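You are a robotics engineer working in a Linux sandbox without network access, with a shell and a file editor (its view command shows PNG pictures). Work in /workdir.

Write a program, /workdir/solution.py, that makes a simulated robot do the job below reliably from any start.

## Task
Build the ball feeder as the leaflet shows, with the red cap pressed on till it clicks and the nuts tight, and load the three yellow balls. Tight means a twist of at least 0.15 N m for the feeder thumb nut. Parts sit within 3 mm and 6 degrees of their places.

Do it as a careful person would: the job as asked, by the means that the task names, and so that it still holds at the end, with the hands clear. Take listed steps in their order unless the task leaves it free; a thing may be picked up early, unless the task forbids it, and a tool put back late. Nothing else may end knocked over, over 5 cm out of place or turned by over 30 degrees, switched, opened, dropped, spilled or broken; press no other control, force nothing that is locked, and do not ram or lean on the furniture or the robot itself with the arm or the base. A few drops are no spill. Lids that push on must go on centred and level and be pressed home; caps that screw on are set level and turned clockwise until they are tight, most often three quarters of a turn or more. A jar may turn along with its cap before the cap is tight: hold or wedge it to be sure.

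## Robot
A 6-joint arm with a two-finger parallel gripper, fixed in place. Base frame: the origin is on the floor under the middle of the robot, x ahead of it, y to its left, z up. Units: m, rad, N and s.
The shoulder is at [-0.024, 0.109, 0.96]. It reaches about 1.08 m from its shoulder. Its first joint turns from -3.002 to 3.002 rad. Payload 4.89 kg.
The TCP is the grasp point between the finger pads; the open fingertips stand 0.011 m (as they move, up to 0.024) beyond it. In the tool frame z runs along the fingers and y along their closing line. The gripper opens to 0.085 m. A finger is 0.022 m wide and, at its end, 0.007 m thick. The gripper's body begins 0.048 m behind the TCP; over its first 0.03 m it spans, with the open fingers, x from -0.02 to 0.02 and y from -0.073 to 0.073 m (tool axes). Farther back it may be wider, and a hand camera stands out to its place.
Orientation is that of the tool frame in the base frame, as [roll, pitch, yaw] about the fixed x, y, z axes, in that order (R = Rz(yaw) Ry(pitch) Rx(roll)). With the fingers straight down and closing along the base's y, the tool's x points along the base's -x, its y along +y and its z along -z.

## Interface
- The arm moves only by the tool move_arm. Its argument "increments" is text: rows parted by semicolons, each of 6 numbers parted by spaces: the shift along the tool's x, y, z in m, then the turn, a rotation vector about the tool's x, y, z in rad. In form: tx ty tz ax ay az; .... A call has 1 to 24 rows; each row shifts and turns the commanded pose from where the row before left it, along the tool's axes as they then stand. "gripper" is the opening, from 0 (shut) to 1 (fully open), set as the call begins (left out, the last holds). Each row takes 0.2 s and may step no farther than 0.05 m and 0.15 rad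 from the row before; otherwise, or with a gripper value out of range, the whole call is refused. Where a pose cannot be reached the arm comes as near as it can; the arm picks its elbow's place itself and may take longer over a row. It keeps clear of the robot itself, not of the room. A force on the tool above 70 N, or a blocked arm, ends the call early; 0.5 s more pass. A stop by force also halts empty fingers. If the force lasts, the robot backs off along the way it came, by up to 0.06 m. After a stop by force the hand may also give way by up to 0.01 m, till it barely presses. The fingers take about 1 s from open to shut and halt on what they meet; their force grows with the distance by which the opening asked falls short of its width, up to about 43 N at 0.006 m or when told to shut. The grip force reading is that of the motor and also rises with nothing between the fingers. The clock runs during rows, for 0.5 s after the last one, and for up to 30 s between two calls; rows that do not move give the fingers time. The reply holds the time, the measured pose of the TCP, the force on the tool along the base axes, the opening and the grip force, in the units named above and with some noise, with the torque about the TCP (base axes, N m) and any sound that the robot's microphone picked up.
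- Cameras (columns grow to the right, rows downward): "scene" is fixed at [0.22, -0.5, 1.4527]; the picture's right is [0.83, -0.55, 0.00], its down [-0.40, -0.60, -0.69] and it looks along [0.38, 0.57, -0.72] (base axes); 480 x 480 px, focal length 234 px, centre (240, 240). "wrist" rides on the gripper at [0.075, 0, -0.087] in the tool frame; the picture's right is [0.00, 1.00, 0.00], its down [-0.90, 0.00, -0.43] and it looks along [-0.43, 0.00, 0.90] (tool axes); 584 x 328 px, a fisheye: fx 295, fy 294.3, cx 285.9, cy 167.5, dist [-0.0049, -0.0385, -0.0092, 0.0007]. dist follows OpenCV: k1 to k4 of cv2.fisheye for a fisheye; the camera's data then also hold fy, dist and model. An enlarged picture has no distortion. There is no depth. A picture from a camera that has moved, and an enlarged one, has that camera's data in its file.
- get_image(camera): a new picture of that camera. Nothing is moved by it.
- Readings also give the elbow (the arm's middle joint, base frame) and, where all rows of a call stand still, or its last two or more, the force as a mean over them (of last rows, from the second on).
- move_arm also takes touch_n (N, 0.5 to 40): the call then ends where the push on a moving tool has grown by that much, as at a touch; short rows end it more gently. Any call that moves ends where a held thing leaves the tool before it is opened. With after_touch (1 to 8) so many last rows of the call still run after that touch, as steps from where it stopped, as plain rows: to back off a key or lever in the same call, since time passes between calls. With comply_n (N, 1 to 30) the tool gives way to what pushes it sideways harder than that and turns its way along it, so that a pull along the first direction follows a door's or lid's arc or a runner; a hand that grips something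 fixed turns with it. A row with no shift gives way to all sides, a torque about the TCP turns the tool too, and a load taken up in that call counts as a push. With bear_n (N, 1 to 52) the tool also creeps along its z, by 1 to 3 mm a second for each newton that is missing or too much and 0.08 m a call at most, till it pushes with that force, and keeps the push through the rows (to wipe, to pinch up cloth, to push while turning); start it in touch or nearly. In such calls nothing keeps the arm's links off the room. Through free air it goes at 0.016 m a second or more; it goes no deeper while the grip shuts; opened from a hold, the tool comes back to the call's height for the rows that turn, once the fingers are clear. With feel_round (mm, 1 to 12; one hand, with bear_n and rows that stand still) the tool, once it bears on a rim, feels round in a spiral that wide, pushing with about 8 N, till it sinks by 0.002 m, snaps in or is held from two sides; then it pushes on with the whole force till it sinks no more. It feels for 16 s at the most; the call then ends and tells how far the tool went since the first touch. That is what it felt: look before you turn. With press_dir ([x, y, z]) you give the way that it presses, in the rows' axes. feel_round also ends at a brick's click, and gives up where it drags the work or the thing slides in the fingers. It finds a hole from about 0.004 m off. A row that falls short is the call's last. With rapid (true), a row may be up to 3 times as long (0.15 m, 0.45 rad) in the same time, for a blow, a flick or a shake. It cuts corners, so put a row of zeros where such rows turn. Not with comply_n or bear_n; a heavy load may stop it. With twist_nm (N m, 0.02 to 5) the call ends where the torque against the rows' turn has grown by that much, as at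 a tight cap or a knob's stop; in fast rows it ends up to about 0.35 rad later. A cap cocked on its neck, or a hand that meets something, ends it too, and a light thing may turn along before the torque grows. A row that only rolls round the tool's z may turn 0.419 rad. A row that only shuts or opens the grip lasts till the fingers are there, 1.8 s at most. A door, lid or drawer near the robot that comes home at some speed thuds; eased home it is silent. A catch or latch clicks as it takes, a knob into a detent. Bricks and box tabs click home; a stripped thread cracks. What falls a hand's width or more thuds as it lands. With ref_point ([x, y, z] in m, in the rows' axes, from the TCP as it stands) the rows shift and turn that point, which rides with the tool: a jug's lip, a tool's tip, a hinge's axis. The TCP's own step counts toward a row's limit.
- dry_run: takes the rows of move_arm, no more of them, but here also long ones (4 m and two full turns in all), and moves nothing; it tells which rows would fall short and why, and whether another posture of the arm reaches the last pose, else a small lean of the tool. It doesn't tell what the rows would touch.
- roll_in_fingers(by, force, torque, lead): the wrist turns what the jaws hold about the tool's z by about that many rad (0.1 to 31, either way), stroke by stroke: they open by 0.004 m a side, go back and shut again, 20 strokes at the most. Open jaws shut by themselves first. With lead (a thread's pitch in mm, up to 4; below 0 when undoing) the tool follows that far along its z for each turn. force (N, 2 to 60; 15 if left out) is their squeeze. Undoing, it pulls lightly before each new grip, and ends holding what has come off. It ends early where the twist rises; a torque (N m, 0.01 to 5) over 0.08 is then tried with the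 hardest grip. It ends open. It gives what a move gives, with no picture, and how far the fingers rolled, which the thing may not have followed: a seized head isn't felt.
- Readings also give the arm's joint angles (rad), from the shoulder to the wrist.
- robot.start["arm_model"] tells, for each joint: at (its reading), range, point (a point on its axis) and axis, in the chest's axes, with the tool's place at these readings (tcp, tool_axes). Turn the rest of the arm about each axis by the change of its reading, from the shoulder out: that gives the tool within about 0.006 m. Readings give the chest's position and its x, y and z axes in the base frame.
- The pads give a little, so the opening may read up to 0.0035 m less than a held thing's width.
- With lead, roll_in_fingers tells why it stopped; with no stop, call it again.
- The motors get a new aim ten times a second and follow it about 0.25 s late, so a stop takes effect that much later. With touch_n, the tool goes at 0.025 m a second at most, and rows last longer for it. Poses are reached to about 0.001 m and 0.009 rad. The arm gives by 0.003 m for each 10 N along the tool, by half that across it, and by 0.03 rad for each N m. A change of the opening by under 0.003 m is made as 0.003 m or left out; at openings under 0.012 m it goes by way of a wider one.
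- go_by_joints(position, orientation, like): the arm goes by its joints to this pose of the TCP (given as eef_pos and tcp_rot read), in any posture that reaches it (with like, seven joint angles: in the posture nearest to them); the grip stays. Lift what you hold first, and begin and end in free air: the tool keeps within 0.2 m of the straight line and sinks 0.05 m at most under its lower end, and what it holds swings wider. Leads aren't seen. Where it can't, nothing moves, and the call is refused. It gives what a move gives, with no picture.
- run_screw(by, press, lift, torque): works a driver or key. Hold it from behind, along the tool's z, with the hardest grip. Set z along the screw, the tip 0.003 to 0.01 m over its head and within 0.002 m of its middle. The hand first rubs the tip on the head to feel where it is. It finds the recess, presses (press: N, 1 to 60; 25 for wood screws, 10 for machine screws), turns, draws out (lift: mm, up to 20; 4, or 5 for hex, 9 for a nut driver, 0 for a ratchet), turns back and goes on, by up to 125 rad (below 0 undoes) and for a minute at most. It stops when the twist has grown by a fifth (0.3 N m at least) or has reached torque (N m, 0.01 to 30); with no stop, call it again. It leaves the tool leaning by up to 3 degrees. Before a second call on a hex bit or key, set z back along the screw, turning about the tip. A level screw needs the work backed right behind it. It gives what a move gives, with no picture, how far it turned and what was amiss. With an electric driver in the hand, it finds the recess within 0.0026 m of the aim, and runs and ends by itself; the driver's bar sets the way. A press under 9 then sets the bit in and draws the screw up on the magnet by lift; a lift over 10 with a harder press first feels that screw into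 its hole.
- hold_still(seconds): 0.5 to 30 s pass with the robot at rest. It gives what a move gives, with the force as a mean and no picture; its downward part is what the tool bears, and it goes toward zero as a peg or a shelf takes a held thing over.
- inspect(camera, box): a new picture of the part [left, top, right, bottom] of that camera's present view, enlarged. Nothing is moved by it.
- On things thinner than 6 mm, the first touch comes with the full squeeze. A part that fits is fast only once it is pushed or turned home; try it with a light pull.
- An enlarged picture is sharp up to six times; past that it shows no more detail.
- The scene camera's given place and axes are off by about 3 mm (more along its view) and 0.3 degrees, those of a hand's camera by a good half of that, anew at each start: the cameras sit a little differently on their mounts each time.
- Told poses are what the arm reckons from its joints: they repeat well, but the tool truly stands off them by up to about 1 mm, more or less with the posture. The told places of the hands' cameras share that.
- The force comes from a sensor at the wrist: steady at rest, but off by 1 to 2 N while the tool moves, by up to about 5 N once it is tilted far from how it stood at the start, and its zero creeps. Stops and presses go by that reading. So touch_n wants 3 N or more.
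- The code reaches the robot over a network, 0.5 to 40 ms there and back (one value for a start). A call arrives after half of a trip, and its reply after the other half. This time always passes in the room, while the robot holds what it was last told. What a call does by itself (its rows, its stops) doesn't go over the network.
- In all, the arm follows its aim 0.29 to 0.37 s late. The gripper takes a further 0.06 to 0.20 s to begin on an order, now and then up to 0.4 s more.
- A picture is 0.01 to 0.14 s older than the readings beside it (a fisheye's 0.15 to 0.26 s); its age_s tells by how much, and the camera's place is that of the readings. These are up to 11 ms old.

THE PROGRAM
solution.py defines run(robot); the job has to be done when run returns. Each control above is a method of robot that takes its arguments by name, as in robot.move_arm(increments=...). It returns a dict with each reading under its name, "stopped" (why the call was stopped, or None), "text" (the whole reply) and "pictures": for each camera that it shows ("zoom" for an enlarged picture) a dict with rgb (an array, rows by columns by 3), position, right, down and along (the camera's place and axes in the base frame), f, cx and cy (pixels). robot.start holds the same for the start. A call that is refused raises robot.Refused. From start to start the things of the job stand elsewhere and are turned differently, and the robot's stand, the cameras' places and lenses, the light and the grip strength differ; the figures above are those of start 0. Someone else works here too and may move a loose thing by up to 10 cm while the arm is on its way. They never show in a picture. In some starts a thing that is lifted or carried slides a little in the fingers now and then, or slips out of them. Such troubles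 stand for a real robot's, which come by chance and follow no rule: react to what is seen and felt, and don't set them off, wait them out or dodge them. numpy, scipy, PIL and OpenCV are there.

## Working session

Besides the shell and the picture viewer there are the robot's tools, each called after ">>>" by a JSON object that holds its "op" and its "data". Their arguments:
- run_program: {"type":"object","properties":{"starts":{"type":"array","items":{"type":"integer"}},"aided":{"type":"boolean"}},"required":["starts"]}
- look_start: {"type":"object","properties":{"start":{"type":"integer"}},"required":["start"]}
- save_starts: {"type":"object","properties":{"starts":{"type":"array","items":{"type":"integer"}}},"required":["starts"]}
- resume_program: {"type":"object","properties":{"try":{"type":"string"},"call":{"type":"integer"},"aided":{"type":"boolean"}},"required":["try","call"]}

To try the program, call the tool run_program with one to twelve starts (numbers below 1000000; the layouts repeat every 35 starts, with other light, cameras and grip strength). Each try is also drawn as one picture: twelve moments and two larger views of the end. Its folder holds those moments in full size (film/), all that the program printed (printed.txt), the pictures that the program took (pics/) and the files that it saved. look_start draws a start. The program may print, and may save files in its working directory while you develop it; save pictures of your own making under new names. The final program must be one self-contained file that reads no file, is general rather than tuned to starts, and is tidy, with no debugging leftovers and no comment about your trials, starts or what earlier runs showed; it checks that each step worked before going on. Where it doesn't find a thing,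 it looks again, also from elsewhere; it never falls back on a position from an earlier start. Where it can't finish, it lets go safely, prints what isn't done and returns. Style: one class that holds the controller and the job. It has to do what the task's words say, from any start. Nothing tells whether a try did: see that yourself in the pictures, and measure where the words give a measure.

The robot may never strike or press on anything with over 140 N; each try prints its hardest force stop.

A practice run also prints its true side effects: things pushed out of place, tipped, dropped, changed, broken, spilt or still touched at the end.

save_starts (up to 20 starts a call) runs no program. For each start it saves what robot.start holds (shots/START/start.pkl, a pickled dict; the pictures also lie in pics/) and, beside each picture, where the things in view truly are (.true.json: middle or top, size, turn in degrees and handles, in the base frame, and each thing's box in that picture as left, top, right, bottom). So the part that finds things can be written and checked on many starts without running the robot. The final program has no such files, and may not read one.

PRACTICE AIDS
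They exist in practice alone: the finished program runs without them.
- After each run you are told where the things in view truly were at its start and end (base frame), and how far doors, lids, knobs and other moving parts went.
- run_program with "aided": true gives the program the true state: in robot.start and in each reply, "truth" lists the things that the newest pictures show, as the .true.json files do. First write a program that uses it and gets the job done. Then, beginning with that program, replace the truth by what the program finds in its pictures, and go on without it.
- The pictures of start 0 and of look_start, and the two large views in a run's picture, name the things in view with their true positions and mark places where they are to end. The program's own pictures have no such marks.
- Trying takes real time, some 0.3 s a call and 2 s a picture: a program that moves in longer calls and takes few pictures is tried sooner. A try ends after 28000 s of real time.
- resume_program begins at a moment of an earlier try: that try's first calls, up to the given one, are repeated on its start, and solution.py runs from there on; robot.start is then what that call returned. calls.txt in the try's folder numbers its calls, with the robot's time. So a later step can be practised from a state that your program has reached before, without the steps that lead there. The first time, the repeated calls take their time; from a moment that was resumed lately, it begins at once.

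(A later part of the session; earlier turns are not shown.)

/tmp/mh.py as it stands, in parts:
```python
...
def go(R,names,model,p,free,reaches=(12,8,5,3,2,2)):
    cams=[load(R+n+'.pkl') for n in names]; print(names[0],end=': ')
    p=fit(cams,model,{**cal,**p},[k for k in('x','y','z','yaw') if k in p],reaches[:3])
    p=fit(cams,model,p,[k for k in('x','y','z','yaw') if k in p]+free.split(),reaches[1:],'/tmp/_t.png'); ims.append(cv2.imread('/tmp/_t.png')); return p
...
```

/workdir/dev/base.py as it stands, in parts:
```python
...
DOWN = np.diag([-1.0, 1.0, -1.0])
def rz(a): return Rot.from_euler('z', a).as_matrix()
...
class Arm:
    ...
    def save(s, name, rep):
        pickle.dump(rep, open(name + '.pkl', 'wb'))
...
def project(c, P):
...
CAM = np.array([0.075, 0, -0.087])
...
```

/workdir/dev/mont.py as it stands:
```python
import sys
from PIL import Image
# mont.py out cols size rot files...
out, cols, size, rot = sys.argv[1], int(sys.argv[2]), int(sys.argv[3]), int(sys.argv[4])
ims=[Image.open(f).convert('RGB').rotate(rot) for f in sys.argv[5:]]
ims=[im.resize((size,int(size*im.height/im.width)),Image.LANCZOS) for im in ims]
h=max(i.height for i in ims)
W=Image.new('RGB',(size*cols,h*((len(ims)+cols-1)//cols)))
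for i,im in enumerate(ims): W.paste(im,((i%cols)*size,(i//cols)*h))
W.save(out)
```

View /tmp/a.png

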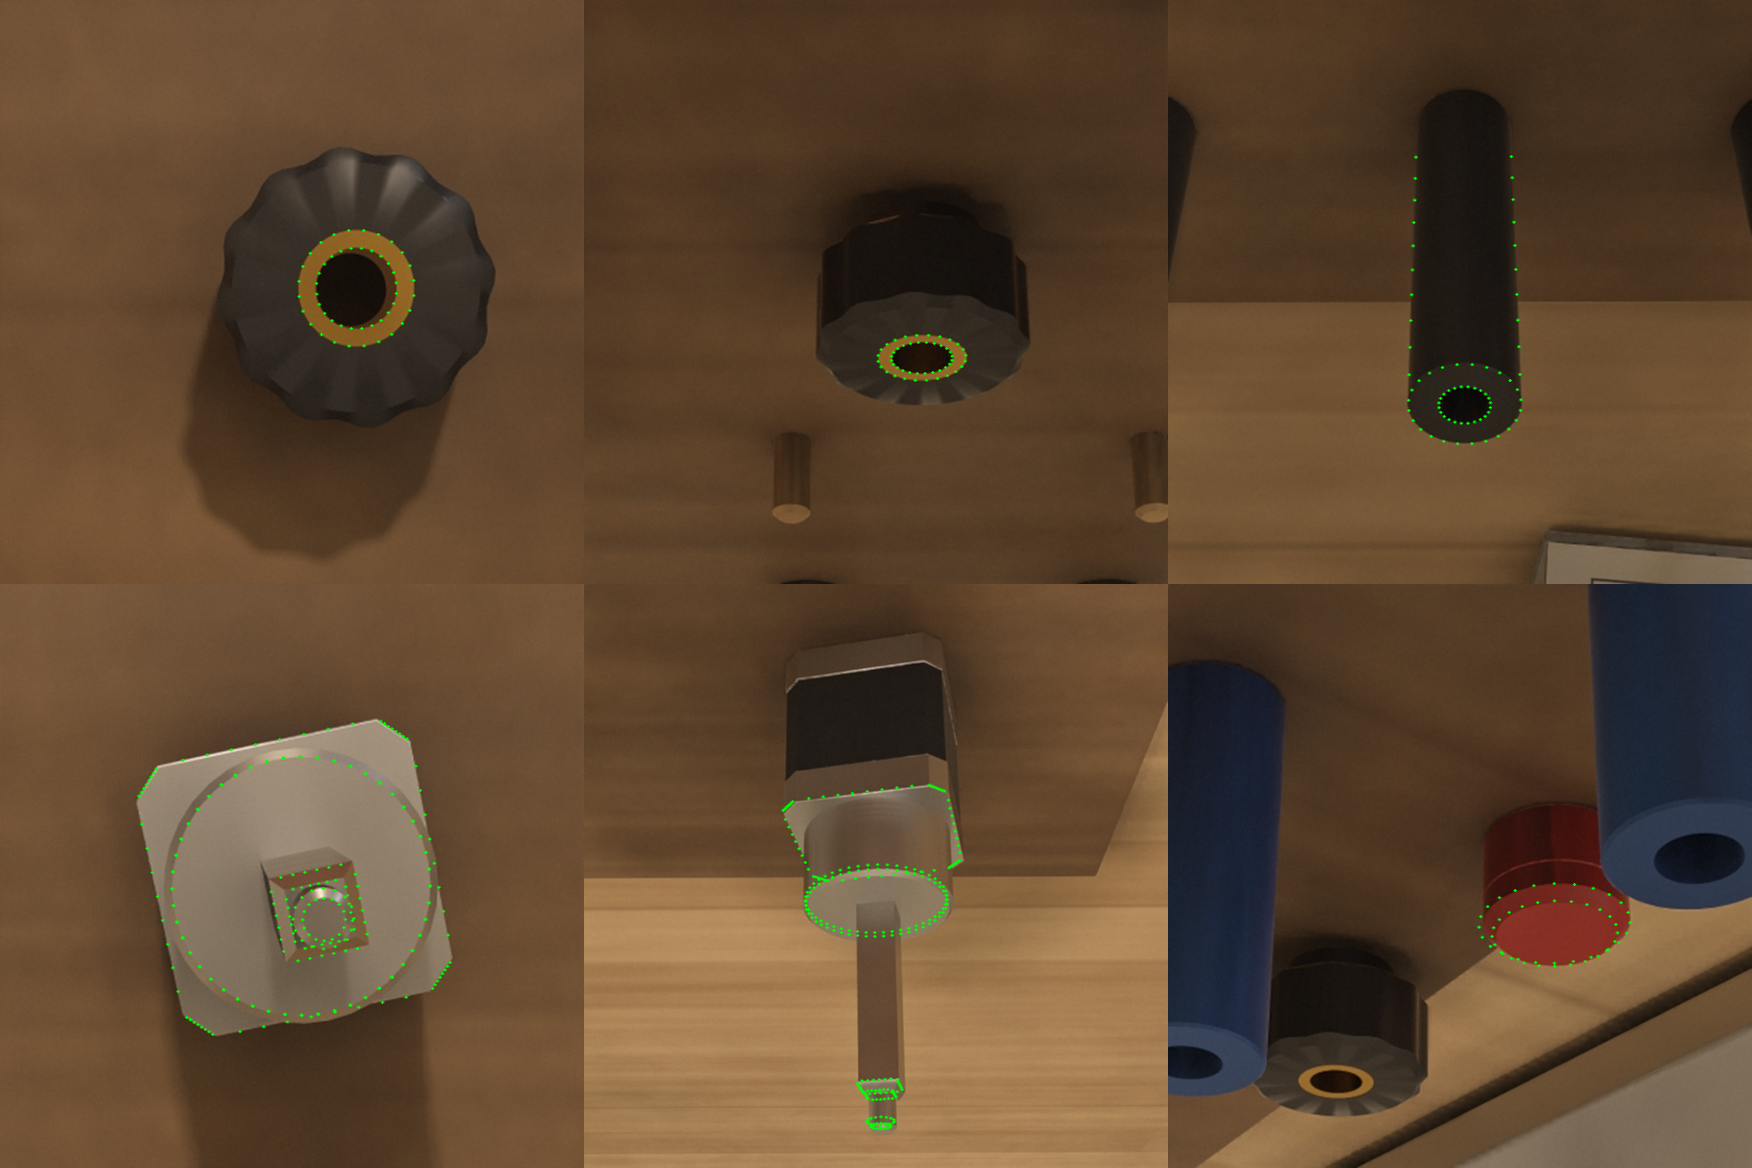

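```bash
cd /workdir; cp /tmp/mh.py dev/mh.py; cp /tmp/cal0.pkl dev/
cat > solution.py <<'E'
exec(open('/workdir/dev/base.py').read())
def run(robot):
    a = Arm(robot)
    B = np.array([t for t in robot.start['truth'] if t['name'] == 'feeder base'][0]['centre']); B[2] = 0.75
    yaw0 = [0.0]
    def goto(p, yaw, lean):
        n = math.ceil(abs(yaw - yaw0[0]) / 2.0) or 1; p0 = a.p.copy()
        for k in range(1, n + 1):
            a.go(p0 + (p - p0) * k / n, Rot.from_rotvec(lean * k / n).as_matrix() @ rz(yaw0[0] + (yaw - yaw0[0]) * k / n) @ DOWN, step=0.05)
        yaw0[0] = yaw
        a.last = robot.move_arm(increments='0 0 0 0 0 0; 0 0 0 0 0 0')
    def view(name, P, half, h, yaw, lean=None):
        lean = np.zeros(3) if lean is None else np.array(lean, float)
        R = Rot.from_rotvec(lean).as_matrix() @ rz(yaw) @ DOWN
        d = R @ [-math.sin(.235), 0, math.cos(.235)]
        p = P - d * h - R @ CAM
        rmax = math.sqrt(.80**2 - (p[2] + .242 - .96)**2) + .1; v = p[:2] - [.06, 0]; r = np.linalg.norm(v)
        if r > rmax:
            p[:2] -= v / r * (r - rmax)
            d2 = P - (p + R @ CAM); d2 /= np.linalg.norm(d2)
            lean = lean + np.cross(d, d2); lean[2] = 0
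        goto(p, yaw, lean)
        c = dict(robot.start['pictures']['wrist']); Rm = Rot.from_euler('xyz', a.last['tcp_rot']).as_matrix()
        c.update(position=np.array(a.last['eef_pos']) + Rm @ CAM, right=Rm @ [0, 1, 0], down=Rm @ [-0.902, 0, -0.4317], along=Rm @ [-0.4317, 0, 0.902])
        u, v = project(c, P); w = 295 * math.atan(half / np.linalg.norm(P - c['position']))
        rep = robot.inspect(camera='wrist', box=[u - w, max(0, v - w), u + w, min(328, v + w)]); rep['arm'] = {k: a.last[k] for k in ('eef_pos', 'tcp_rot')}
        a.save(name, rep)
    a.go([a.p[0], a.p[1], 1.1], DOWN)
    view('wide', np.array([.66, .15, .74]), .25, .55, 0)
    view('s0', B + [0, -.3, 0], .2, .52, 0)
    view('s1', B + [0, .3, 0], .2, .52, 0)
    az = math.atan2(B[1], B[0] - .06); t = np.array([math.cos(az), math.sin(az), 0])
    Q = B + [0, 0, .03]
    view('c0', Q, .115, .33, az - 2.1)
    view('c1', Q, .115, .33, az)
    view('c2', Q, .115, .33, az + 2.1)
    view('c3', Q, .115, .33, az + .8, .5 * t)
    view('c4', Q, .115, .33, az - .8, -.5 * t)
E
```

```text
(no output)
```

>>> {"op": "run_program", "data": {"starts": [1,7,9,14], "aided": true}}

```text
start 1: the program ran to its end; ended at 39 s after 27 calls; force stops 0; side effects: none; picture: runs/009_start1/film.png
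truly, at the start (base frame, m): feeder base middle [0.668, 0.15, 0.809], turned -90.0 degrees; gear motor middle [0.704, 0.473, 0.801], turned 144.0 degrees; ball chute middle [0.536, -0.17, 0.764], turned 5.0 degrees; lower deck middle [0.536, 0.335, 0.757], turned -179.0 degrees; pocket disc middle [0.57, 0.536, 0.757], turned -70.0 degrees; top deck middle [0.748, 0.36, 0.756], turned -90.0 degrees; long spacer middle [0.736, 0.0, 0.779], turned -90.0 degrees; short spacer middle [0.801, -0.194, 0.747], turned 84.0 degrees; feeder ball middle [0.56, -0.24, 0.768], turned -90.0 degrees; long spacer middle [0.736, -0.05, 0.779], turned -90.0 degrees; short spacer middle [0.529, -0.053, 0.769], turned 129.0 degrees; feeder ball middle [0.634, -0.24, 0.768], turned -90.0 degrees; long spacer middle [0.736, -0.1, 0.779], turned -90.0 degrees; short spacer middle [0.629, -0.067, 0.769], turned -90.0 degrees; feeder ball middle [0.708, -0.24, 0.768], turned -90.0 degrees; feeder tube middle [0.825, -0.162, 0.763], turned -99.0 degrees
truly, at the end (base frame, m): feeder base middle [0.668, 0.15, 0.809], turned -90.0 degrees; gear motor middle [0.704, 0.473, 0.801], turned 144.0 degrees; ball chute middle [0.536, -0.17, 0.764], turned 5.0 degrees; lower deck middle [0.536, 0.335, 0.757], turned -179.0 degrees; pocket disc middle [0.57, 0.536, 0.757], turned -70.0 degrees; top deck middle [0.748, 0.36, 0.756], turned -90.0 degrees; long spacer middle [0.736, 0.0, 0.779], turned -90.0 degrees; short spacer middle [0.801, -0.194, 0.747], turned 84.0 degrees; feeder ball middle [0.56, -0.24, 0.768], turned -90.0 degrees; long spacer middle [0.736, -0.05, 0.779], turned -90.0 degrees; short spacer middle [0.529, -0.053, 0.769], turned 129.0 degrees; feeder ball middle [0.634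, -0.24, 0.768], turned -90.0 degrees; long spacer middle [0.736, -0.1, 0.779], turned -90.0 degrees; short spacer middle [0.629, -0.067, 0.769], turned -90.0 degrees; feeder ball middle [0.708, -0.24, 0.768], turned -90.0 degrees; feeder tube middle [0.825, -0.162, 0.763], turned -99.0 degrees

start 7: the program ran to its end; ended at 36 s after 27 calls; force stops 0; side effects: none; picture: runs/009_start7/film.png
truly, at the start (base frame, m): feeder base middle [0.718, 0.25, 0.809], turned -90.0 degrees; gear motor middle [0.804, 0.645, 0.801], turned -37.0 degrees; ball chute middle [0.631, 0.032, 0.764], turned 98.0 degrees; lower deck middle [0.618, 0.46, 0.757], turned -90.0 degrees; pocket disc middle [0.578, 0.654, 0.757], turned -166.0 degrees; top deck middle [0.798, 0.46, 0.756], turned -90.0 degrees; short spacer middle [0.714, 0.148, 0.756], turned 167.0 degrees; feeder ball middle [0.624, -0.133, 0.768], turned -93.0 degrees; long spacer middle [0.81, 0.048, 0.779], turned -93.0 degrees; feeder ball middle [0.698, -0.136, 0.768], turned -93.0 degrees; long spacer middle [0.807, -0.002, 0.779], turned -93.0 degrees; feeder ball middle [0.772, -0.14, 0.768], turned -93.0 degrees; feeder tube middle [0.801, -0.069, 0.788], turned -93.0 degrees; loading collar middle [0.711, -0.069, 0.761], turned -93.0 degrees; feeder thumb nut middle [0.702, 0.074, 0.756], turned -170.0 degrees; feeder thumb nut middle [0.826, -0.142, 0.756], turned -14.0 degrees
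truly, at the end (base frame, m): feeder base middle [0.718, 0.25, 0.809], turned -90.0 degrees; gear motor middle [0.804, 0.645, 0.801], turned -37.0 degrees; ball chute middle [0.631, 0.032, 0.764], turned 98.0 degrees; lower deck middle [0.618, 0.46, 0.757], turned -90.0 degrees; pocket disc middle [0.578, 0.654, 0.757], turned -166.0 degrees; top deck middle [0.798, 0.46, 0.756], turned -90.0 degrees; long spacer middle [0.812, 0.098, 0.779], turned -93.0 degrees; short spacer middle [0.714, 0.148, 0.756], turned 167.0 degrees; feeder ball middle [0.624, -0.133, 0.768], turned -93.0 degrees; long spacer middle [0.81, 0.048, 0.779], turned -93.0 degrees; short spacer middle [0.754, 0.051, 0.769], turned -93.0 degrees; feeder ball middle [0.698, -0.136, 0.768], turned -93.0 degrees; long spacer middle [0.807, -0.002, 0.779], turned -93.0 degrees; short spacer middle [0.714, 0.008, 0.769], turned 4.0 degrees; feeder ball middle [0.772, -0.14, 0.768], turned -93.0 degrees; feeder tube middle [0.801, -0.069, 0.788], turned -93.0 degrees

start 9: the program ran to its end; ended at 36 s after 27 calls; force stops 0; side effects: none; picture: runs/009_start9/film.png
truly, at the start (base frame, m): feeder base middle [0.788, 0.209, 0.809], turned -90.0 degrees; gear motor middle [0.795, 0.58, 0.801], turned -78.0 degrees; ball chute middle [0.655, -0.086, 0.764], turned -75.0 degrees; lower deck middle [0.66, 0.41, 0.757], turned -87.0 degrees; pocket disc middle [0.62, 0.585, 0.757], turned -66.0 degrees; top deck middle [0.84, 0.419, 0.756], turned -87.0 degrees; long spacer middle [0.837, 0.053, 0.779], turned -87.0 degrees; short spacer middle [0.805, 0.073, 0.769], turned 78.0 degrees; feeder ball middle [0.748, 0.052, 0.768], turned -6.0 degrees; long spacer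 middle [0.84, 0.003, 0.779], turned -87.0 degrees; short spacer middle [0.642, -0.006, 0.769], turned 179.0 degrees; feeder ball middle [0.749, -0.193, 0.768], turned -87.0 degrees; long spacer middle [0.843, -0.047, 0.779], turned -87.0 degrees; short spacer middle [0.693, -0.012, 0.769], turned -75.0 degrees; feeder ball middle [0.822, -0.189, 0.768], turned -87.0 degrees; feeder tube middle [0.904, -0.053, 0.784], turned -103.0 degrees
truly, at the end (base frame, m): feeder base middle [0.788, 0.209, 0.809], turned -90.0 degrees; gear motor middle [0.795, 0.58, 0.801], turned -78.0 degrees; ball chute middle [0.655, -0.086, 0.764], turned -75.0 degrees; lower deck middle [0.66, 0.41, 0.757], turned -87.0 degrees; pocket disc middle [0.62, 0.585, 0.757], turned -66.0 degrees; top deck middle [0.84, 0.419, 0.756], turned -87.0 degrees; long spacer middle [0.837, 0.053, 0.779], turned -87.0 degrees; short spacer middle [0.805, 0.073, 0.769], turned 78.0 degrees; feeder ball middle [0.748, 0.052, 0.768], turned -6.0 degrees; long spacer middle [0.84, 0.003, 0.779], turned -87.0 degrees; short spacer middle [0.642, -0.006, 0.769], turned 179.0 degrees; feeder ball middle [0.749, -0.193, 0.768], turned -87.0 degrees; long spacer middle [0.843, -0.047, 0.779], turned -87.0 degrees; short spacer middle [0.693, -0.012, 0.769], turned -75.0 degrees; feeder ball middle [0.822, -0.189, 0.768], turned -87.0 degrees; feeder tube middle [0.904, -0.053, 0.784], turned -103.0 degrees

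start 14: the program ran to its end; ended at 39 s after 27 calls; force stops 0; side effects: none; picture: runs/009_start14/film.png
truly, at the start (base frame, m): feeder base middle [0.723, 0.196, 0.809], turned -90.0 degrees; gear motor middle [0.803, 0.604, 0.801], turned -50.0 degrees; ball chute middle [0.572, -0.058, 0.764], turned 89.0 degrees; lower deck middle [0.617, 0.406, 0.757], turned 179.0 degrees; pocket disc middle [0.658, 0.59, 0.757], turned 95.0 degrees; top deck middle [0.791, 0.432, 0.756], turned -90.0 degrees; long spacer middle [0.786, 0.05, 0.779], turned -90.0 degrees; feeder ball middle [0.61, -0.19, 0.768], turned -90.0 degrees; long spacer middle [0.786, 0.0, 0.779], turned -90.0 degrees; short spacer middle [0.626, -0.122, 0.769], turned 41.0 degrees; feeder ball middle [0.684, -0.19, 0.768], turned -90.0 degrees; long spacer middle [0.786, -0.05, 0.779], turned -90.0 degrees; short spacer middle [0.727, 0.018, 0.769], turned 29.0 degrees; feeder ball middle [0.758, -0.19, 0.768], turned -90.0 degrees; feeder tube middle [0.783, -0.118, 0.788], turned -90.0 degrees; loading collar middle [0.693, -0.122, 0.761], turned -90.0 degrees
truly, at the end (base frame, m): feeder base middle [0.723, 0.196, 0.809], turned -90.0 degrees; gear motor middle [0.803, 0.604, 0.801], turned -50.0 degrees; ball chute middle [0.572, -0.058, 0.764], turned 89.0 degrees; lower deck middle [0.617, 0.406, 0.757], turned 179.0 degrees; pocket disc middle [0.658, 0.59, 0.757], turned 95.0 degrees; top deck middle [0.791, 0.432, 0.756], turned -90.0 degrees; long spacer middle [0.786, 0.05, 0.779], turned -90.0 degrees; short spacer middle [0.812, -0.188, 0.769], turned -63.0 degrees; feeder ball middle [0.61, -0.19, 0.768], turned -90.0 degrees; long spacer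 middle [0.786, 0.0, 0.779], turned -90.0 degrees; short spacer middle [0.626, -0.122, 0.769], turned 41.0 degrees; feeder ball middle [0.684, -0.19, 0.768], turned -90.0 degrees; long spacer middle [0.786, -0.05, 0.779], turned -90.0 degrees; short spacer middle [0.727, 0.018, 0.769], turned 29.0 degrees; feeder ball middle [0.758, -0.19, 0.768], turned -90.0 degrees; feeder tube middle [0.783, -0.118, 0.788], turned -90.0 degrees
```

```bash
cd /workdir; ls runs; python3 dev/mont.py /tmp/a.png 4 480 0 $(for d in $(ls -d runs/* | tail -4); do ls $d/pics/*zoom.png | sed -n '1p;2p;3p;7p'; done)
```

```text
002_start1
003_start0
004_start0
005_start0
006_start0
007_start0
008_start0
009_start1
009_start14
009_start7
009_start9
```

View /tmp/a.png

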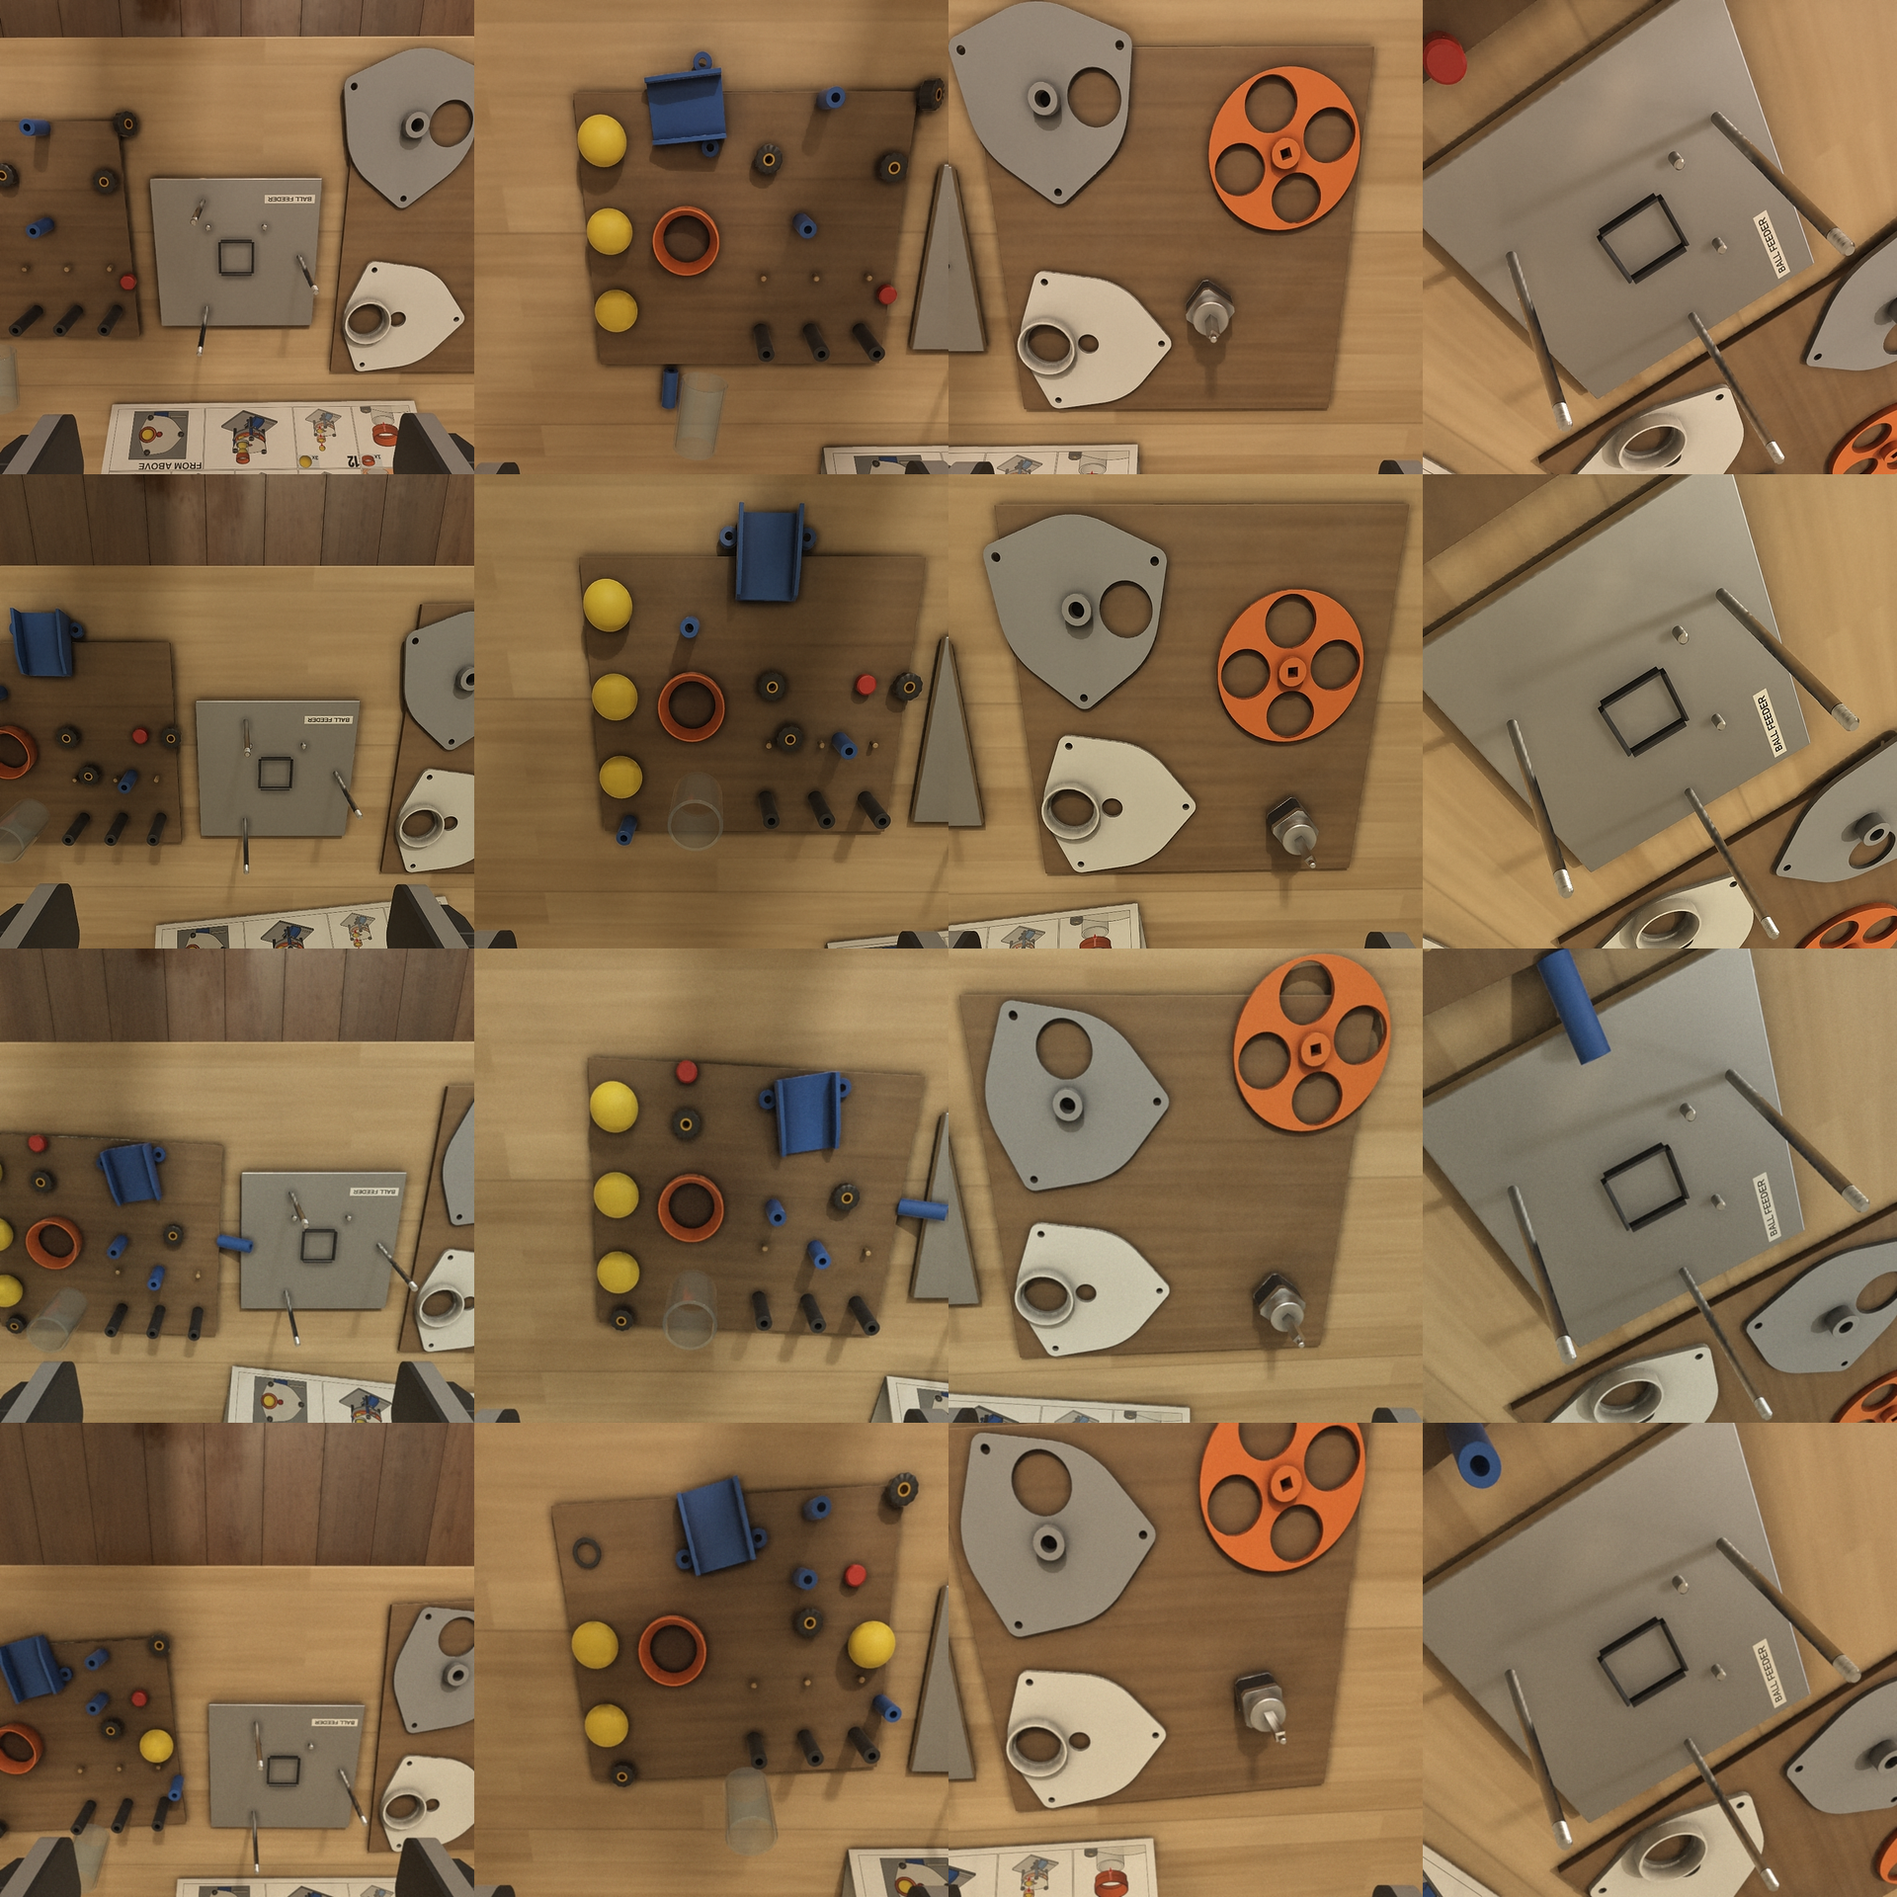

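>>> {"op": "run_program", "data": {"starts": [0,2,3,4,5,6,8,10], "aided": true}}

```text
start 0: the program ran to its end; ended at 37 s after 27 calls; force stops 0; side effects: none; picture: runs/010_start0/film.png
truly, at the start (base frame, m): feeder base middle [0.605, 0.154, 0.809], turned -96.0 degrees; gear motor middle [0.678, 0.539, 0.801], turned -78.0 degrees; ball chute middle [0.491, -0.094, 0.764], turned 94.0 degrees; lower deck middle [0.508, 0.365, 0.757], turned -90.0 degrees; pocket disc middle [0.47, 0.55, 0.757], turned 149.0 degrees; top deck middle [0.688, 0.364, 0.756], turned -90.0 degrees; long spacer middle [0.686, 0.0, 0.779], turned -90.0 degrees; short spacer middle [0.498, -0.012, 0.769], turned 150.0 degrees; feeder ball middle [0.51, -0.24, 0.768], turned -90.0 degrees; long spacer middle [0.686, -0.05, 0.779], turned -90.0 degrees; short spacer middle [0.471, 0.047, 0.747], turned -164.0 degrees; feeder ball middle [0.584, -0.24, 0.768], turned -90.0 degrees; long spacer middle [0.686, -0.1, 0.779], turned -90.0 degrees; short spacer middle [0.551, -0.029, 0.769], turned 43.0 degrees; feeder ball middle [0.718, -0.253, 0.768], turned 44.0 degrees; feeder tube middle [0.683, -0.168, 0.788], turned -90.0 degrees
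truly, at the end (base frame, m): feeder base middle [0.605, 0.154, 0.809], turned -96.0 degrees; gear motor middle [0.678, 0.539, 0.801], turned -78.0 degrees; ball chute middle [0.491, -0.094, 0.764], turned 94.0 degrees; lower deck middle [0.508, 0.365, 0.757], turned -90.0 degrees; pocket disc middle [0.47, 0.55, 0.757], turned 149.0 degrees; top deck middle [0.688, 0.364, 0.756], turned -90.0 degrees; long spacer middle [0.686, 0.0, 0.779], turned -90.0 degrees; short spacer middle [0.498, -0.012, 0.769], turned 150.0 degrees; feeder ball middle [0.51, -0.24, 0.768], turned -90.0 degrees; long spacer middle [0.686, -0.05, 0.779], turned -90.0 degrees; short spacer middle [0.471, 0.047, 0.747], turned -164.0 degrees; feeder ball middle [0.584, -0.24, 0.768], turned -90.0 degrees; long spacer middle [0.686, -0.1, 0.779], turned -90.0 degrees; short spacer middle [0.551, -0.029, 0.769], turned 43.0 degrees; feeder ball middle [0.718, -0.253, 0.768], turned 44.0 degrees; feeder tube middle [0.683, -0.168, 0.788], turned -90.0 degrees

start 2: the program ran to its end; ended at 37 s after 27 calls; force stops 0; side effects: none; picture: runs/010_start2/film.png
truly, at the start (base frame, m): feeder base middle [0.617, 0.15, 0.809], turned -93.0 degrees; gear motor middle [0.714, 0.516, 0.801], turned -42.0 degrees; ball chute middle [0.506, -0.106, 0.764], turned -90.0 degrees; lower deck middle [0.514, 0.375, 0.757], turned -93.0 degrees; pocket disc middle [0.51, 0.552, 0.757], turned 96.0 degrees; top deck middle [0.694, 0.366, 0.756], turned -93.0 degrees; long spacer middle [0.68, -0.008, 0.779], turned -90.0 degrees; short spacer middle [0.696, -0.233, 0.769], turned -160.0 degrees; feeder ball middle [0.477, -0.219, 0.768], turned -80.0 degrees; long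 spacer middle [0.681, -0.058, 0.779], turned -90.0 degrees; short spacer middle [0.625, -0.058, 0.769], turned -90.0 degrees; feeder ball middle [0.551, -0.251, 0.768], turned 23.0 degrees; long spacer middle [0.681, -0.108, 0.779], turned -90.0 degrees; short spacer middle [0.625, -0.108, 0.769], turned -90.0 degrees; feeder ball middle [0.653, -0.248, 0.768], turned -90.0 degrees; feeder tube middle [0.685, -0.172, 0.788], turned 160.0 degrees
truly, at the end (base frame, m): feeder base middle [0.617, 0.15, 0.809], turned -93.0 degrees; gear motor middle [0.714, 0.516, 0.801], turned -42.0 degrees; ball chute middle [0.506, -0.106, 0.764], turned -90.0 degrees; lower deck middle [0.514, 0.375, 0.757], turned -93.0 degrees; pocket disc middle [0.51, 0.552, 0.757], turned 96.0 degrees; top deck middle [0.694, 0.366, 0.756], turned -93.0 degrees; long spacer middle [0.68, -0.008, 0.779], turned -90.0 degrees; short spacer middle [0.696, -0.233, 0.769], turned -160.0 degrees; feeder ball middle [0.477, -0.219, 0.768], turned -80.0 degrees; long spacer middle [0.681, -0.058, 0.779], turned -90.0 degrees; short spacer middle [0.625, -0.058, 0.769], turned -90.0 degrees; feeder ball middle [0.551, -0.251, 0.768], turned 23.0 degrees; long spacer middle [0.681, -0.108, 0.779], turned -90.0 degrees; short spacer middle [0.625, -0.108, 0.769], turned -90.0 degrees; feeder ball middle [0.653, -0.248, 0.768], turned -90.0 degrees; feeder tube middle [0.685, -0.172, 0.788], turned 160.0 degrees

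start 3: the program ran to its end; ended at 39 s after 27 calls; force stops 0; side effects: none; picture: runs/010_start3/film.png
truly, at the start (base frame, m): feeder base middle [0.683, 0.107, 0.809], turned -88.0 degrees; gear motor middle [0.788, 0.501, 0.801], turned -76.0 degrees; ball chute middle [0.598, -0.202, 0.764], turned 81.0 degrees; lower deck middle [0.624, 0.321, 0.757], turned -88.0 degrees; pocket disc middle [0.655, 0.497, 0.757], turned 22.0 degrees; top deck middle [0.804, 0.327, 0.756], turned -88.0 degrees; long spacer middle [0.786, -0.05, 0.779], turned -90.0 degrees; short spacer middle [0.597, -0.088, 0.769], turned 85.0 degrees; feeder ball middle [0.61, -0.29, 0.768], turned -90.0 degrees; long spacer middle [0.786, -0.1, 0.779], turned -90.0 degrees; short spacer middle [0.547, -0.135, 0.747], turned -91.0 degrees; feeder ball middle [0.735, -0.287, 0.768], turned 91.0 degrees; long spacer middle [0.786, -0.15, 0.779], turned -90.0 degrees; short spacer middle [0.734, -0.137, 0.769], turned 114.0 degrees; feeder ball middle [0.81, -0.281, 0.768], turned 74.0 degrees; feeder tube middle [0.783, -0.218, 0.788], turned -90.0 degrees
truly, at the end (base frame, m): feeder base middle [0.683, 0.107, 0.809], turned -88.0 degrees; gear motor middle [0.788, 0.501, 0.801], turned -76.0 degrees; ball chute middle [0.598, -0.202, 0.764], turned 81.0 degrees; lower deck middle [0.624, 0.321, 0.757], turned -88.0 degrees; pocket disc middle [0.655, 0.497, 0.757], turned 22.0 degrees; top deck middle [0.804, 0.327, 0.756], turned -88.0 degrees; long spacer middle [0.786, -0.05, 0.779], turned -90.0 degrees; short spacer middle [0.597, -0.088, 0.769], turned 85.0 degrees; feeder ball middle [0.61, -0.29, 0.768], turned -90.0 degrees; long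 spacer middle [0.786, -0.1, 0.779], turned -90.0 degrees; short spacer middle [0.547, -0.135, 0.747], turned -91.0 degrees; feeder ball middle [0.735, -0.287, 0.768], turned 91.0 degrees; long spacer middle [0.786, -0.15, 0.779], turned -90.0 degrees; short spacer middle [0.734, -0.137, 0.769], turned 114.0 degrees; feeder ball middle [0.81, -0.281, 0.768], turned 74.0 degrees; feeder tube middle [0.783, -0.218, 0.788], turned -90.0 degrees

start 4: the program ran to its end; ended at 35 s after 27 calls; force stops 0; side effects: none; picture: runs/010_start4/film.png
truly, at the start (base frame, m): feeder base middle [0.584, 0.203, 0.809], turned -90.0 degrees; gear motor middle [0.646, 0.546, 0.801], turned 141.0 degrees; ball chute middle [0.511, -0.048, 0.764], turned -90.0 degrees; lower deck middle [0.506, 0.414, 0.757], turned -89.0 degrees; pocket disc middle [0.503, 0.59, 0.757], turned -69.0 degrees; top deck middle [0.686, 0.419, 0.756], turned -89.0 degrees; long spacer middle [0.686, 0.05, 0.779], turned -90.0 degrees; short spacer middle [0.653, 0.052, 0.769], turned 32.0 degrees; feeder ball middle [0.51, -0.19, 0.768], turned -90.0 degrees; long spacer middle [0.686, 0.0, 0.779], turned -90.0 degrees; feeder ball middle [0.584, -0.19, 0.768], turned -90.0 degrees; long spacer middle [0.686, -0.05, 0.779], turned -90.0 degrees; short spacer middle [0.64, -0.037, 0.769], turned -156.0 degrees; feeder ball middle [0.658, -0.19, 0.768], turned -90.0 degrees; feeder tube middle [0.683, -0.118, 0.788], turned -90.0 degrees; loading collar middle [0.593, -0.122, 0.761], turned -90.0 degrees
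truly, at the end (base frame, m): feeder base middle [0.584, 0.203, 0.809], turned -90.0 degrees; gear motor middle [0.646, 0.546, 0.801], turned 141.0 degrees; ball chute middle [0.511, -0.048, 0.764], turned -90.0 degrees; lower deck middle [0.506, 0.414, 0.757], turned -89.0 degrees; pocket disc middle [0.503, 0.59, 0.757], turned -69.0 degrees; top deck middle [0.686, 0.419, 0.756], turned -89.0 degrees; long spacer middle [0.686, 0.05, 0.779], turned -90.0 degrees; short spacer middle [0.653, 0.052, 0.769], turned 32.0 degrees; feeder ball middle [0.51, -0.19, 0.768], turned -90.0 degrees; long spacer middle [0.686, 0.0, 0.779], turned -90.0 degrees; short spacer middle [0.703, -0.166, 0.769], turned -53.0 degrees; feeder ball middle [0.584, -0.19, 0.768], turned -90.0 degrees; long spacer middle [0.686, -0.05, 0.779], turned -90.0 degrees; short spacer middle [0.64, -0.037, 0.769], turned -156.0 degrees; feeder ball middle [0.658, -0.19, 0.768], turned -90.0 degrees; feeder tube middle [0.683, -0.118, 0.788], turned -90.0 degrees

start 5: the program ran to its end; ended at 38 s after 27 calls; force stops 0; side effects: none; picture: runs/010_start5/film.png
truly, at the start (base frame, m): feeder base middle [0.636, 0.255, 0.809], turned -87.0 degrees; gear motor middle [0.694, 0.627, 0.801], turned 17.0 degrees; ball chute middle [0.497, -0.064, 0.764], turned -23.0 degrees; lower deck middle [0.505, 0.462, 0.757], turned -92.0 degrees; pocket disc middle [0.538, 0.65, 0.757], turned -4.0 degrees; top deck middle [0.685, 0.457, 0.756], turned -92.0 degrees; long spacer middle [0.686, 0.1, 0.779], turned -90.0 degrees; short spacer middle [0.642, 0.084, 0.769], turned 148.0 degrees; feeder ball middle [0.51, -0.14, 0.768], turned -90.0 degrees; long spacer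 middle [0.686, 0.05, 0.779], turned -90.0 degrees; short spacer middle [0.528, 0.134, 0.761], turned -23.0 degrees; feeder ball middle [0.584, -0.14, 0.768], turned -90.0 degrees; long spacer middle [0.686, 0.0, 0.779], turned -90.0 degrees; short spacer middle [0.61, -0.001, 0.769], turned -9.0 degrees; feeder ball middle [0.687, -0.15, 0.768], turned -141.0 degrees; feeder tube middle [0.683, -0.068, 0.788], turned -90.0 degrees
truly, at the end (base frame, m): feeder base middle [0.636, 0.255, 0.809], turned -87.0 degrees; gear motor middle [0.694, 0.627, 0.801], turned 17.0 degrees; ball chute middle [0.497, -0.064, 0.764], turned -23.0 degrees; lower deck middle [0.505, 0.462, 0.757], turned -92.0 degrees; pocket disc middle [0.538, 0.65, 0.757], turned -4.0 degrees; top deck middle [0.685, 0.457, 0.756], turned -92.0 degrees; long spacer middle [0.686, 0.1, 0.779], turned -90.0 degrees; short spacer middle [0.642, 0.084, 0.769], turned 148.0 degrees; feeder ball middle [0.51, -0.14, 0.768], turned -90.0 degrees; long spacer middle [0.686, 0.05, 0.779], turned -90.0 degrees; short spacer middle [0.528, 0.134, 0.761], turned -23.0 degrees; feeder ball middle [0.584, -0.14, 0.768], turned -90.0 degrees; long spacer middle [0.686, 0.0, 0.779], turned -90.0 degrees; short spacer middle [0.61, -0.001, 0.769], turned -9.0 degrees; feeder ball middle [0.687, -0.15, 0.768], turned -141.0 degrees; feeder tube middle [0.683, -0.068, 0.788], turned -90.0 degrees

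start 6: the program ran to its end; ended at 37 s after 27 calls; force stops 0; side effects: none; picture: runs/010_start6/film.png
truly, at the start (base frame, m): feeder base middle [0.762, 0.144, 0.809], turned -95.0 degrees; gear motor middle [0.808, 0.543, 0.801], turned 93.0 degrees; ball chute middle [0.661, -0.098, 0.764], turned -90.0 degrees; lower deck middle [0.652, 0.368, 0.757], turned -91.0 degrees; pocket disc middle [0.657, 0.544, 0.757], turned -71.0 degrees; top deck middle [0.832, 0.364, 0.756], turned -91.0 degrees; long spacer middle [0.836, 0.0, 0.779], turned -90.0 degrees; short spacer middle [0.808, -0.015, 0.769], turned -173.0 degrees; feeder ball middle [0.653, -0.178, 0.768], turned 79.0 degrees; long spacer middle [0.836, -0.05, 0.779], turned -90.0 degrees; feeder ball middle [0.764, -0.239, 0.768], turned -176.0 degrees; long spacer middle [0.836, -0.1, 0.779], turned -90.0 degrees; short spacer middle [0.735, 0.01, 0.769], turned 65.0 degrees; feeder ball middle [0.845, -0.253, 0.768], turned -129.0 degrees; feeder tube middle [0.833, -0.168, 0.788], turned -90.0 degrees; loading collar middle [0.743, -0.172, 0.761], turned -90.0 degrees
truly, at the end (base frame, m): feeder base middle [0.762, 0.144, 0.809], turned -95.0 degrees; gear motor middle [0.808, 0.543, 0.801], turned 93.0 degrees; ball chute middle [0.661, -0.098, 0.764], turned -90.0 degrees; lower deck middle [0.652, 0.368, 0.757], turned -91.0 degrees; pocket disc middle [0.657, 0.544, 0.757], turned -71.0 degrees; top deck middle [0.832, 0.364, 0.756], turned -91.0 degrees; long spacer middle [0.836, 0.0, 0.779], turned -90.0 degrees; short spacer middle [0.808, -0.015, 0.769], turned -173.0 degrees; feeder ball middle [0.653, -0.178, 0.768], turned 79.0 degrees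; long spacer middle [0.836, -0.05, 0.779], turned -90.0 degrees; short spacer middle [0.804, -0.076, 0.769], turned -38.0 degrees; feeder ball middle [0.764, -0.239, 0.768], turned -176.0 degrees; long spacer middle [0.836, -0.1, 0.779], turned -90.0 degrees; short spacer middle [0.735, 0.01, 0.769], turned 65.0 degrees; feeder ball middle [0.845, -0.253, 0.768], turned -129.0 degrees; feeder tube middle [0.833, -0.168, 0.788], turned -90.0 degrees

start 8: the program ran to its end; ended at 38 s after 27 calls; force stops 0; side effects: none; picture: runs/010_start8/film.png
truly, at the start (base frame, m): feeder base middle [0.757, 0.199, 0.809], turned -11.0 degrees; gear motor middle [0.758, 0.59, 0.801], turned 34.0 degrees; ball chute middle [0.621, -0.058, 0.764], turned -87.0 degrees; lower deck middle [0.611, 0.399, 0.757], turned 180.0 degrees; pocket disc middle [0.607, 0.59, 0.757], turned 51.0 degrees; top deck middle [0.806, 0.41, 0.756], turned -89.0 degrees; long spacer middle [0.791, 0.049, 0.779], turned -87.0 degrees; feeder ball middle [0.641, -0.168, 0.768], turned 162.0 degrees; long spacer middle [0.794, -0.001, 0.779], turned -87.0 degrees; short spacer middle [0.68, 0.039, 0.769], turned 80.0 degrees; feeder ball middle [0.702, -0.196, 0.768], turned -87.0 degrees; long spacer middle [0.796, -0.051, 0.779], turned -87.0 degrees; short spacer middle [0.731, -0.068, 0.769], turned -56.0 degrees; feeder ball middle [0.775, -0.192, 0.768], turned -87.0 degrees; feeder tube middle [0.797, -0.119, 0.788], turned -87.0 degrees; loading collar middle [0.707, -0.128, 0.761], turned -87.0 degrees
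truly, at the end (base frame, m): feeder base middle [0.757, 0.199, 0.809], turned -11.0 degrees; gear motor middle [0.758, 0.59, 0.801], turned 34.0 degrees; ball chute middle [0.621, -0.058, 0.764], turned -87.0 degrees; lower deck middle [0.611, 0.399, 0.757], turned 180.0 degrees; pocket disc middle [0.607, 0.59, 0.757], turned 51.0 degrees; top deck middle [0.806, 0.41, 0.756], turned -89.0 degrees; long spacer middle [0.791, 0.049, 0.779], turned -87.0 degrees; short spacer middle [0.745, -0.012, 0.769], turned -20.0 degrees; feeder ball middle [0.641, -0.168, 0.768], turned 162.0 degrees; long spacer middle [0.794, -0.001, 0.779], turned -87.0 degrees; short spacer middle [0.68, 0.039, 0.769], turned 80.0 degrees; feeder ball middle [0.702, -0.196, 0.768], turned -87.0 degrees; long spacer middle [0.796, -0.051, 0.779], turned -87.0 degrees; short spacer middle [0.731, -0.068, 0.769], turned -56.0 degrees; feeder ball middle [0.775, -0.192, 0.768], turned -87.0 degrees; feeder tube middle [0.797, -0.119, 0.788], turned -87.0 degrees

start 10: the program ran to its end; ended at 37 s after 27 calls; force stops 0; side effects: none; picture: runs/010_start10/film.png
truly, at the start (base frame, m): feeder base middle [0.653, 0.109, 0.809], turned 4.0 degrees; gear motor middle [0.738, 0.485, 0.801], turned -78.0 degrees; ball chute middle [0.561, -0.148, 0.764], turned -90.0 degrees; lower deck middle [0.568, 0.31, 0.757], turned -90.0 degrees; pocket disc middle [0.633, 0.502, 0.757], turned -94.0 degrees; top deck middle [0.748, 0.31, 0.756], turned -90.0 degrees; long spacer middle [0.736, -0.05, 0.779], turned -90.0 degrees; short spacer middle [0.674, -0.034, 0.769], turned 33.0 degrees; feeder ball middle [0.54, -0.303, 0.768], turned 139.0 degrees;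 long spacer middle [0.736, -0.1, 0.779], turned -90.0 degrees; short spacer middle [0.501, -0.212, 0.747], turned 95.0 degrees; feeder ball middle [0.667, -0.292, 0.768], turned -166.0 degrees; long spacer middle [0.736, -0.15, 0.779], turned -90.0 degrees; short spacer middle [0.546, -0.073, 0.769], turned -2.0 degrees; feeder ball middle [0.772, -0.304, 0.768], turned -72.0 degrees; feeder tube middle [0.747, -0.2, 0.788], turned 5.0 degrees
truly, at the end (base frame, m): feeder base middle [0.653, 0.109, 0.809], turned 4.0 degrees; gear motor middle [0.738, 0.485, 0.801], turned -78.0 degrees; ball chute middle [0.561, -0.148, 0.764], turned -90.0 degrees; lower deck middle [0.568, 0.31, 0.757], turned -90.0 degrees; pocket disc middle [0.633, 0.502, 0.757], turned -94.0 degrees; top deck middle [0.748, 0.31, 0.756], turned -90.0 degrees; long spacer middle [0.736, -0.05, 0.779], turned -90.0 degrees; short spacer middle [0.674, -0.034, 0.769], turned 33.0 degrees; feeder ball middle [0.54, -0.303, 0.768], turned 139.0 degrees; long spacer middle [0.736, -0.1, 0.779], turned -90.0 degrees; short spacer middle [0.501, -0.212, 0.747], turned 95.0 degrees; feeder ball middle [0.667, -0.292, 0.768], turned -166.0 degrees; long spacer middle [0.736, -0.15, 0.779], turned -90.0 degrees; short spacer middle [0.546, -0.073, 0.769], turned -2.0 degrees; feeder ball middle [0.772, -0.304, 0.768], turned -72.0 degrees; feeder tube middle [0.747, -0.2, 0.788], turned 5.0 degrees
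```

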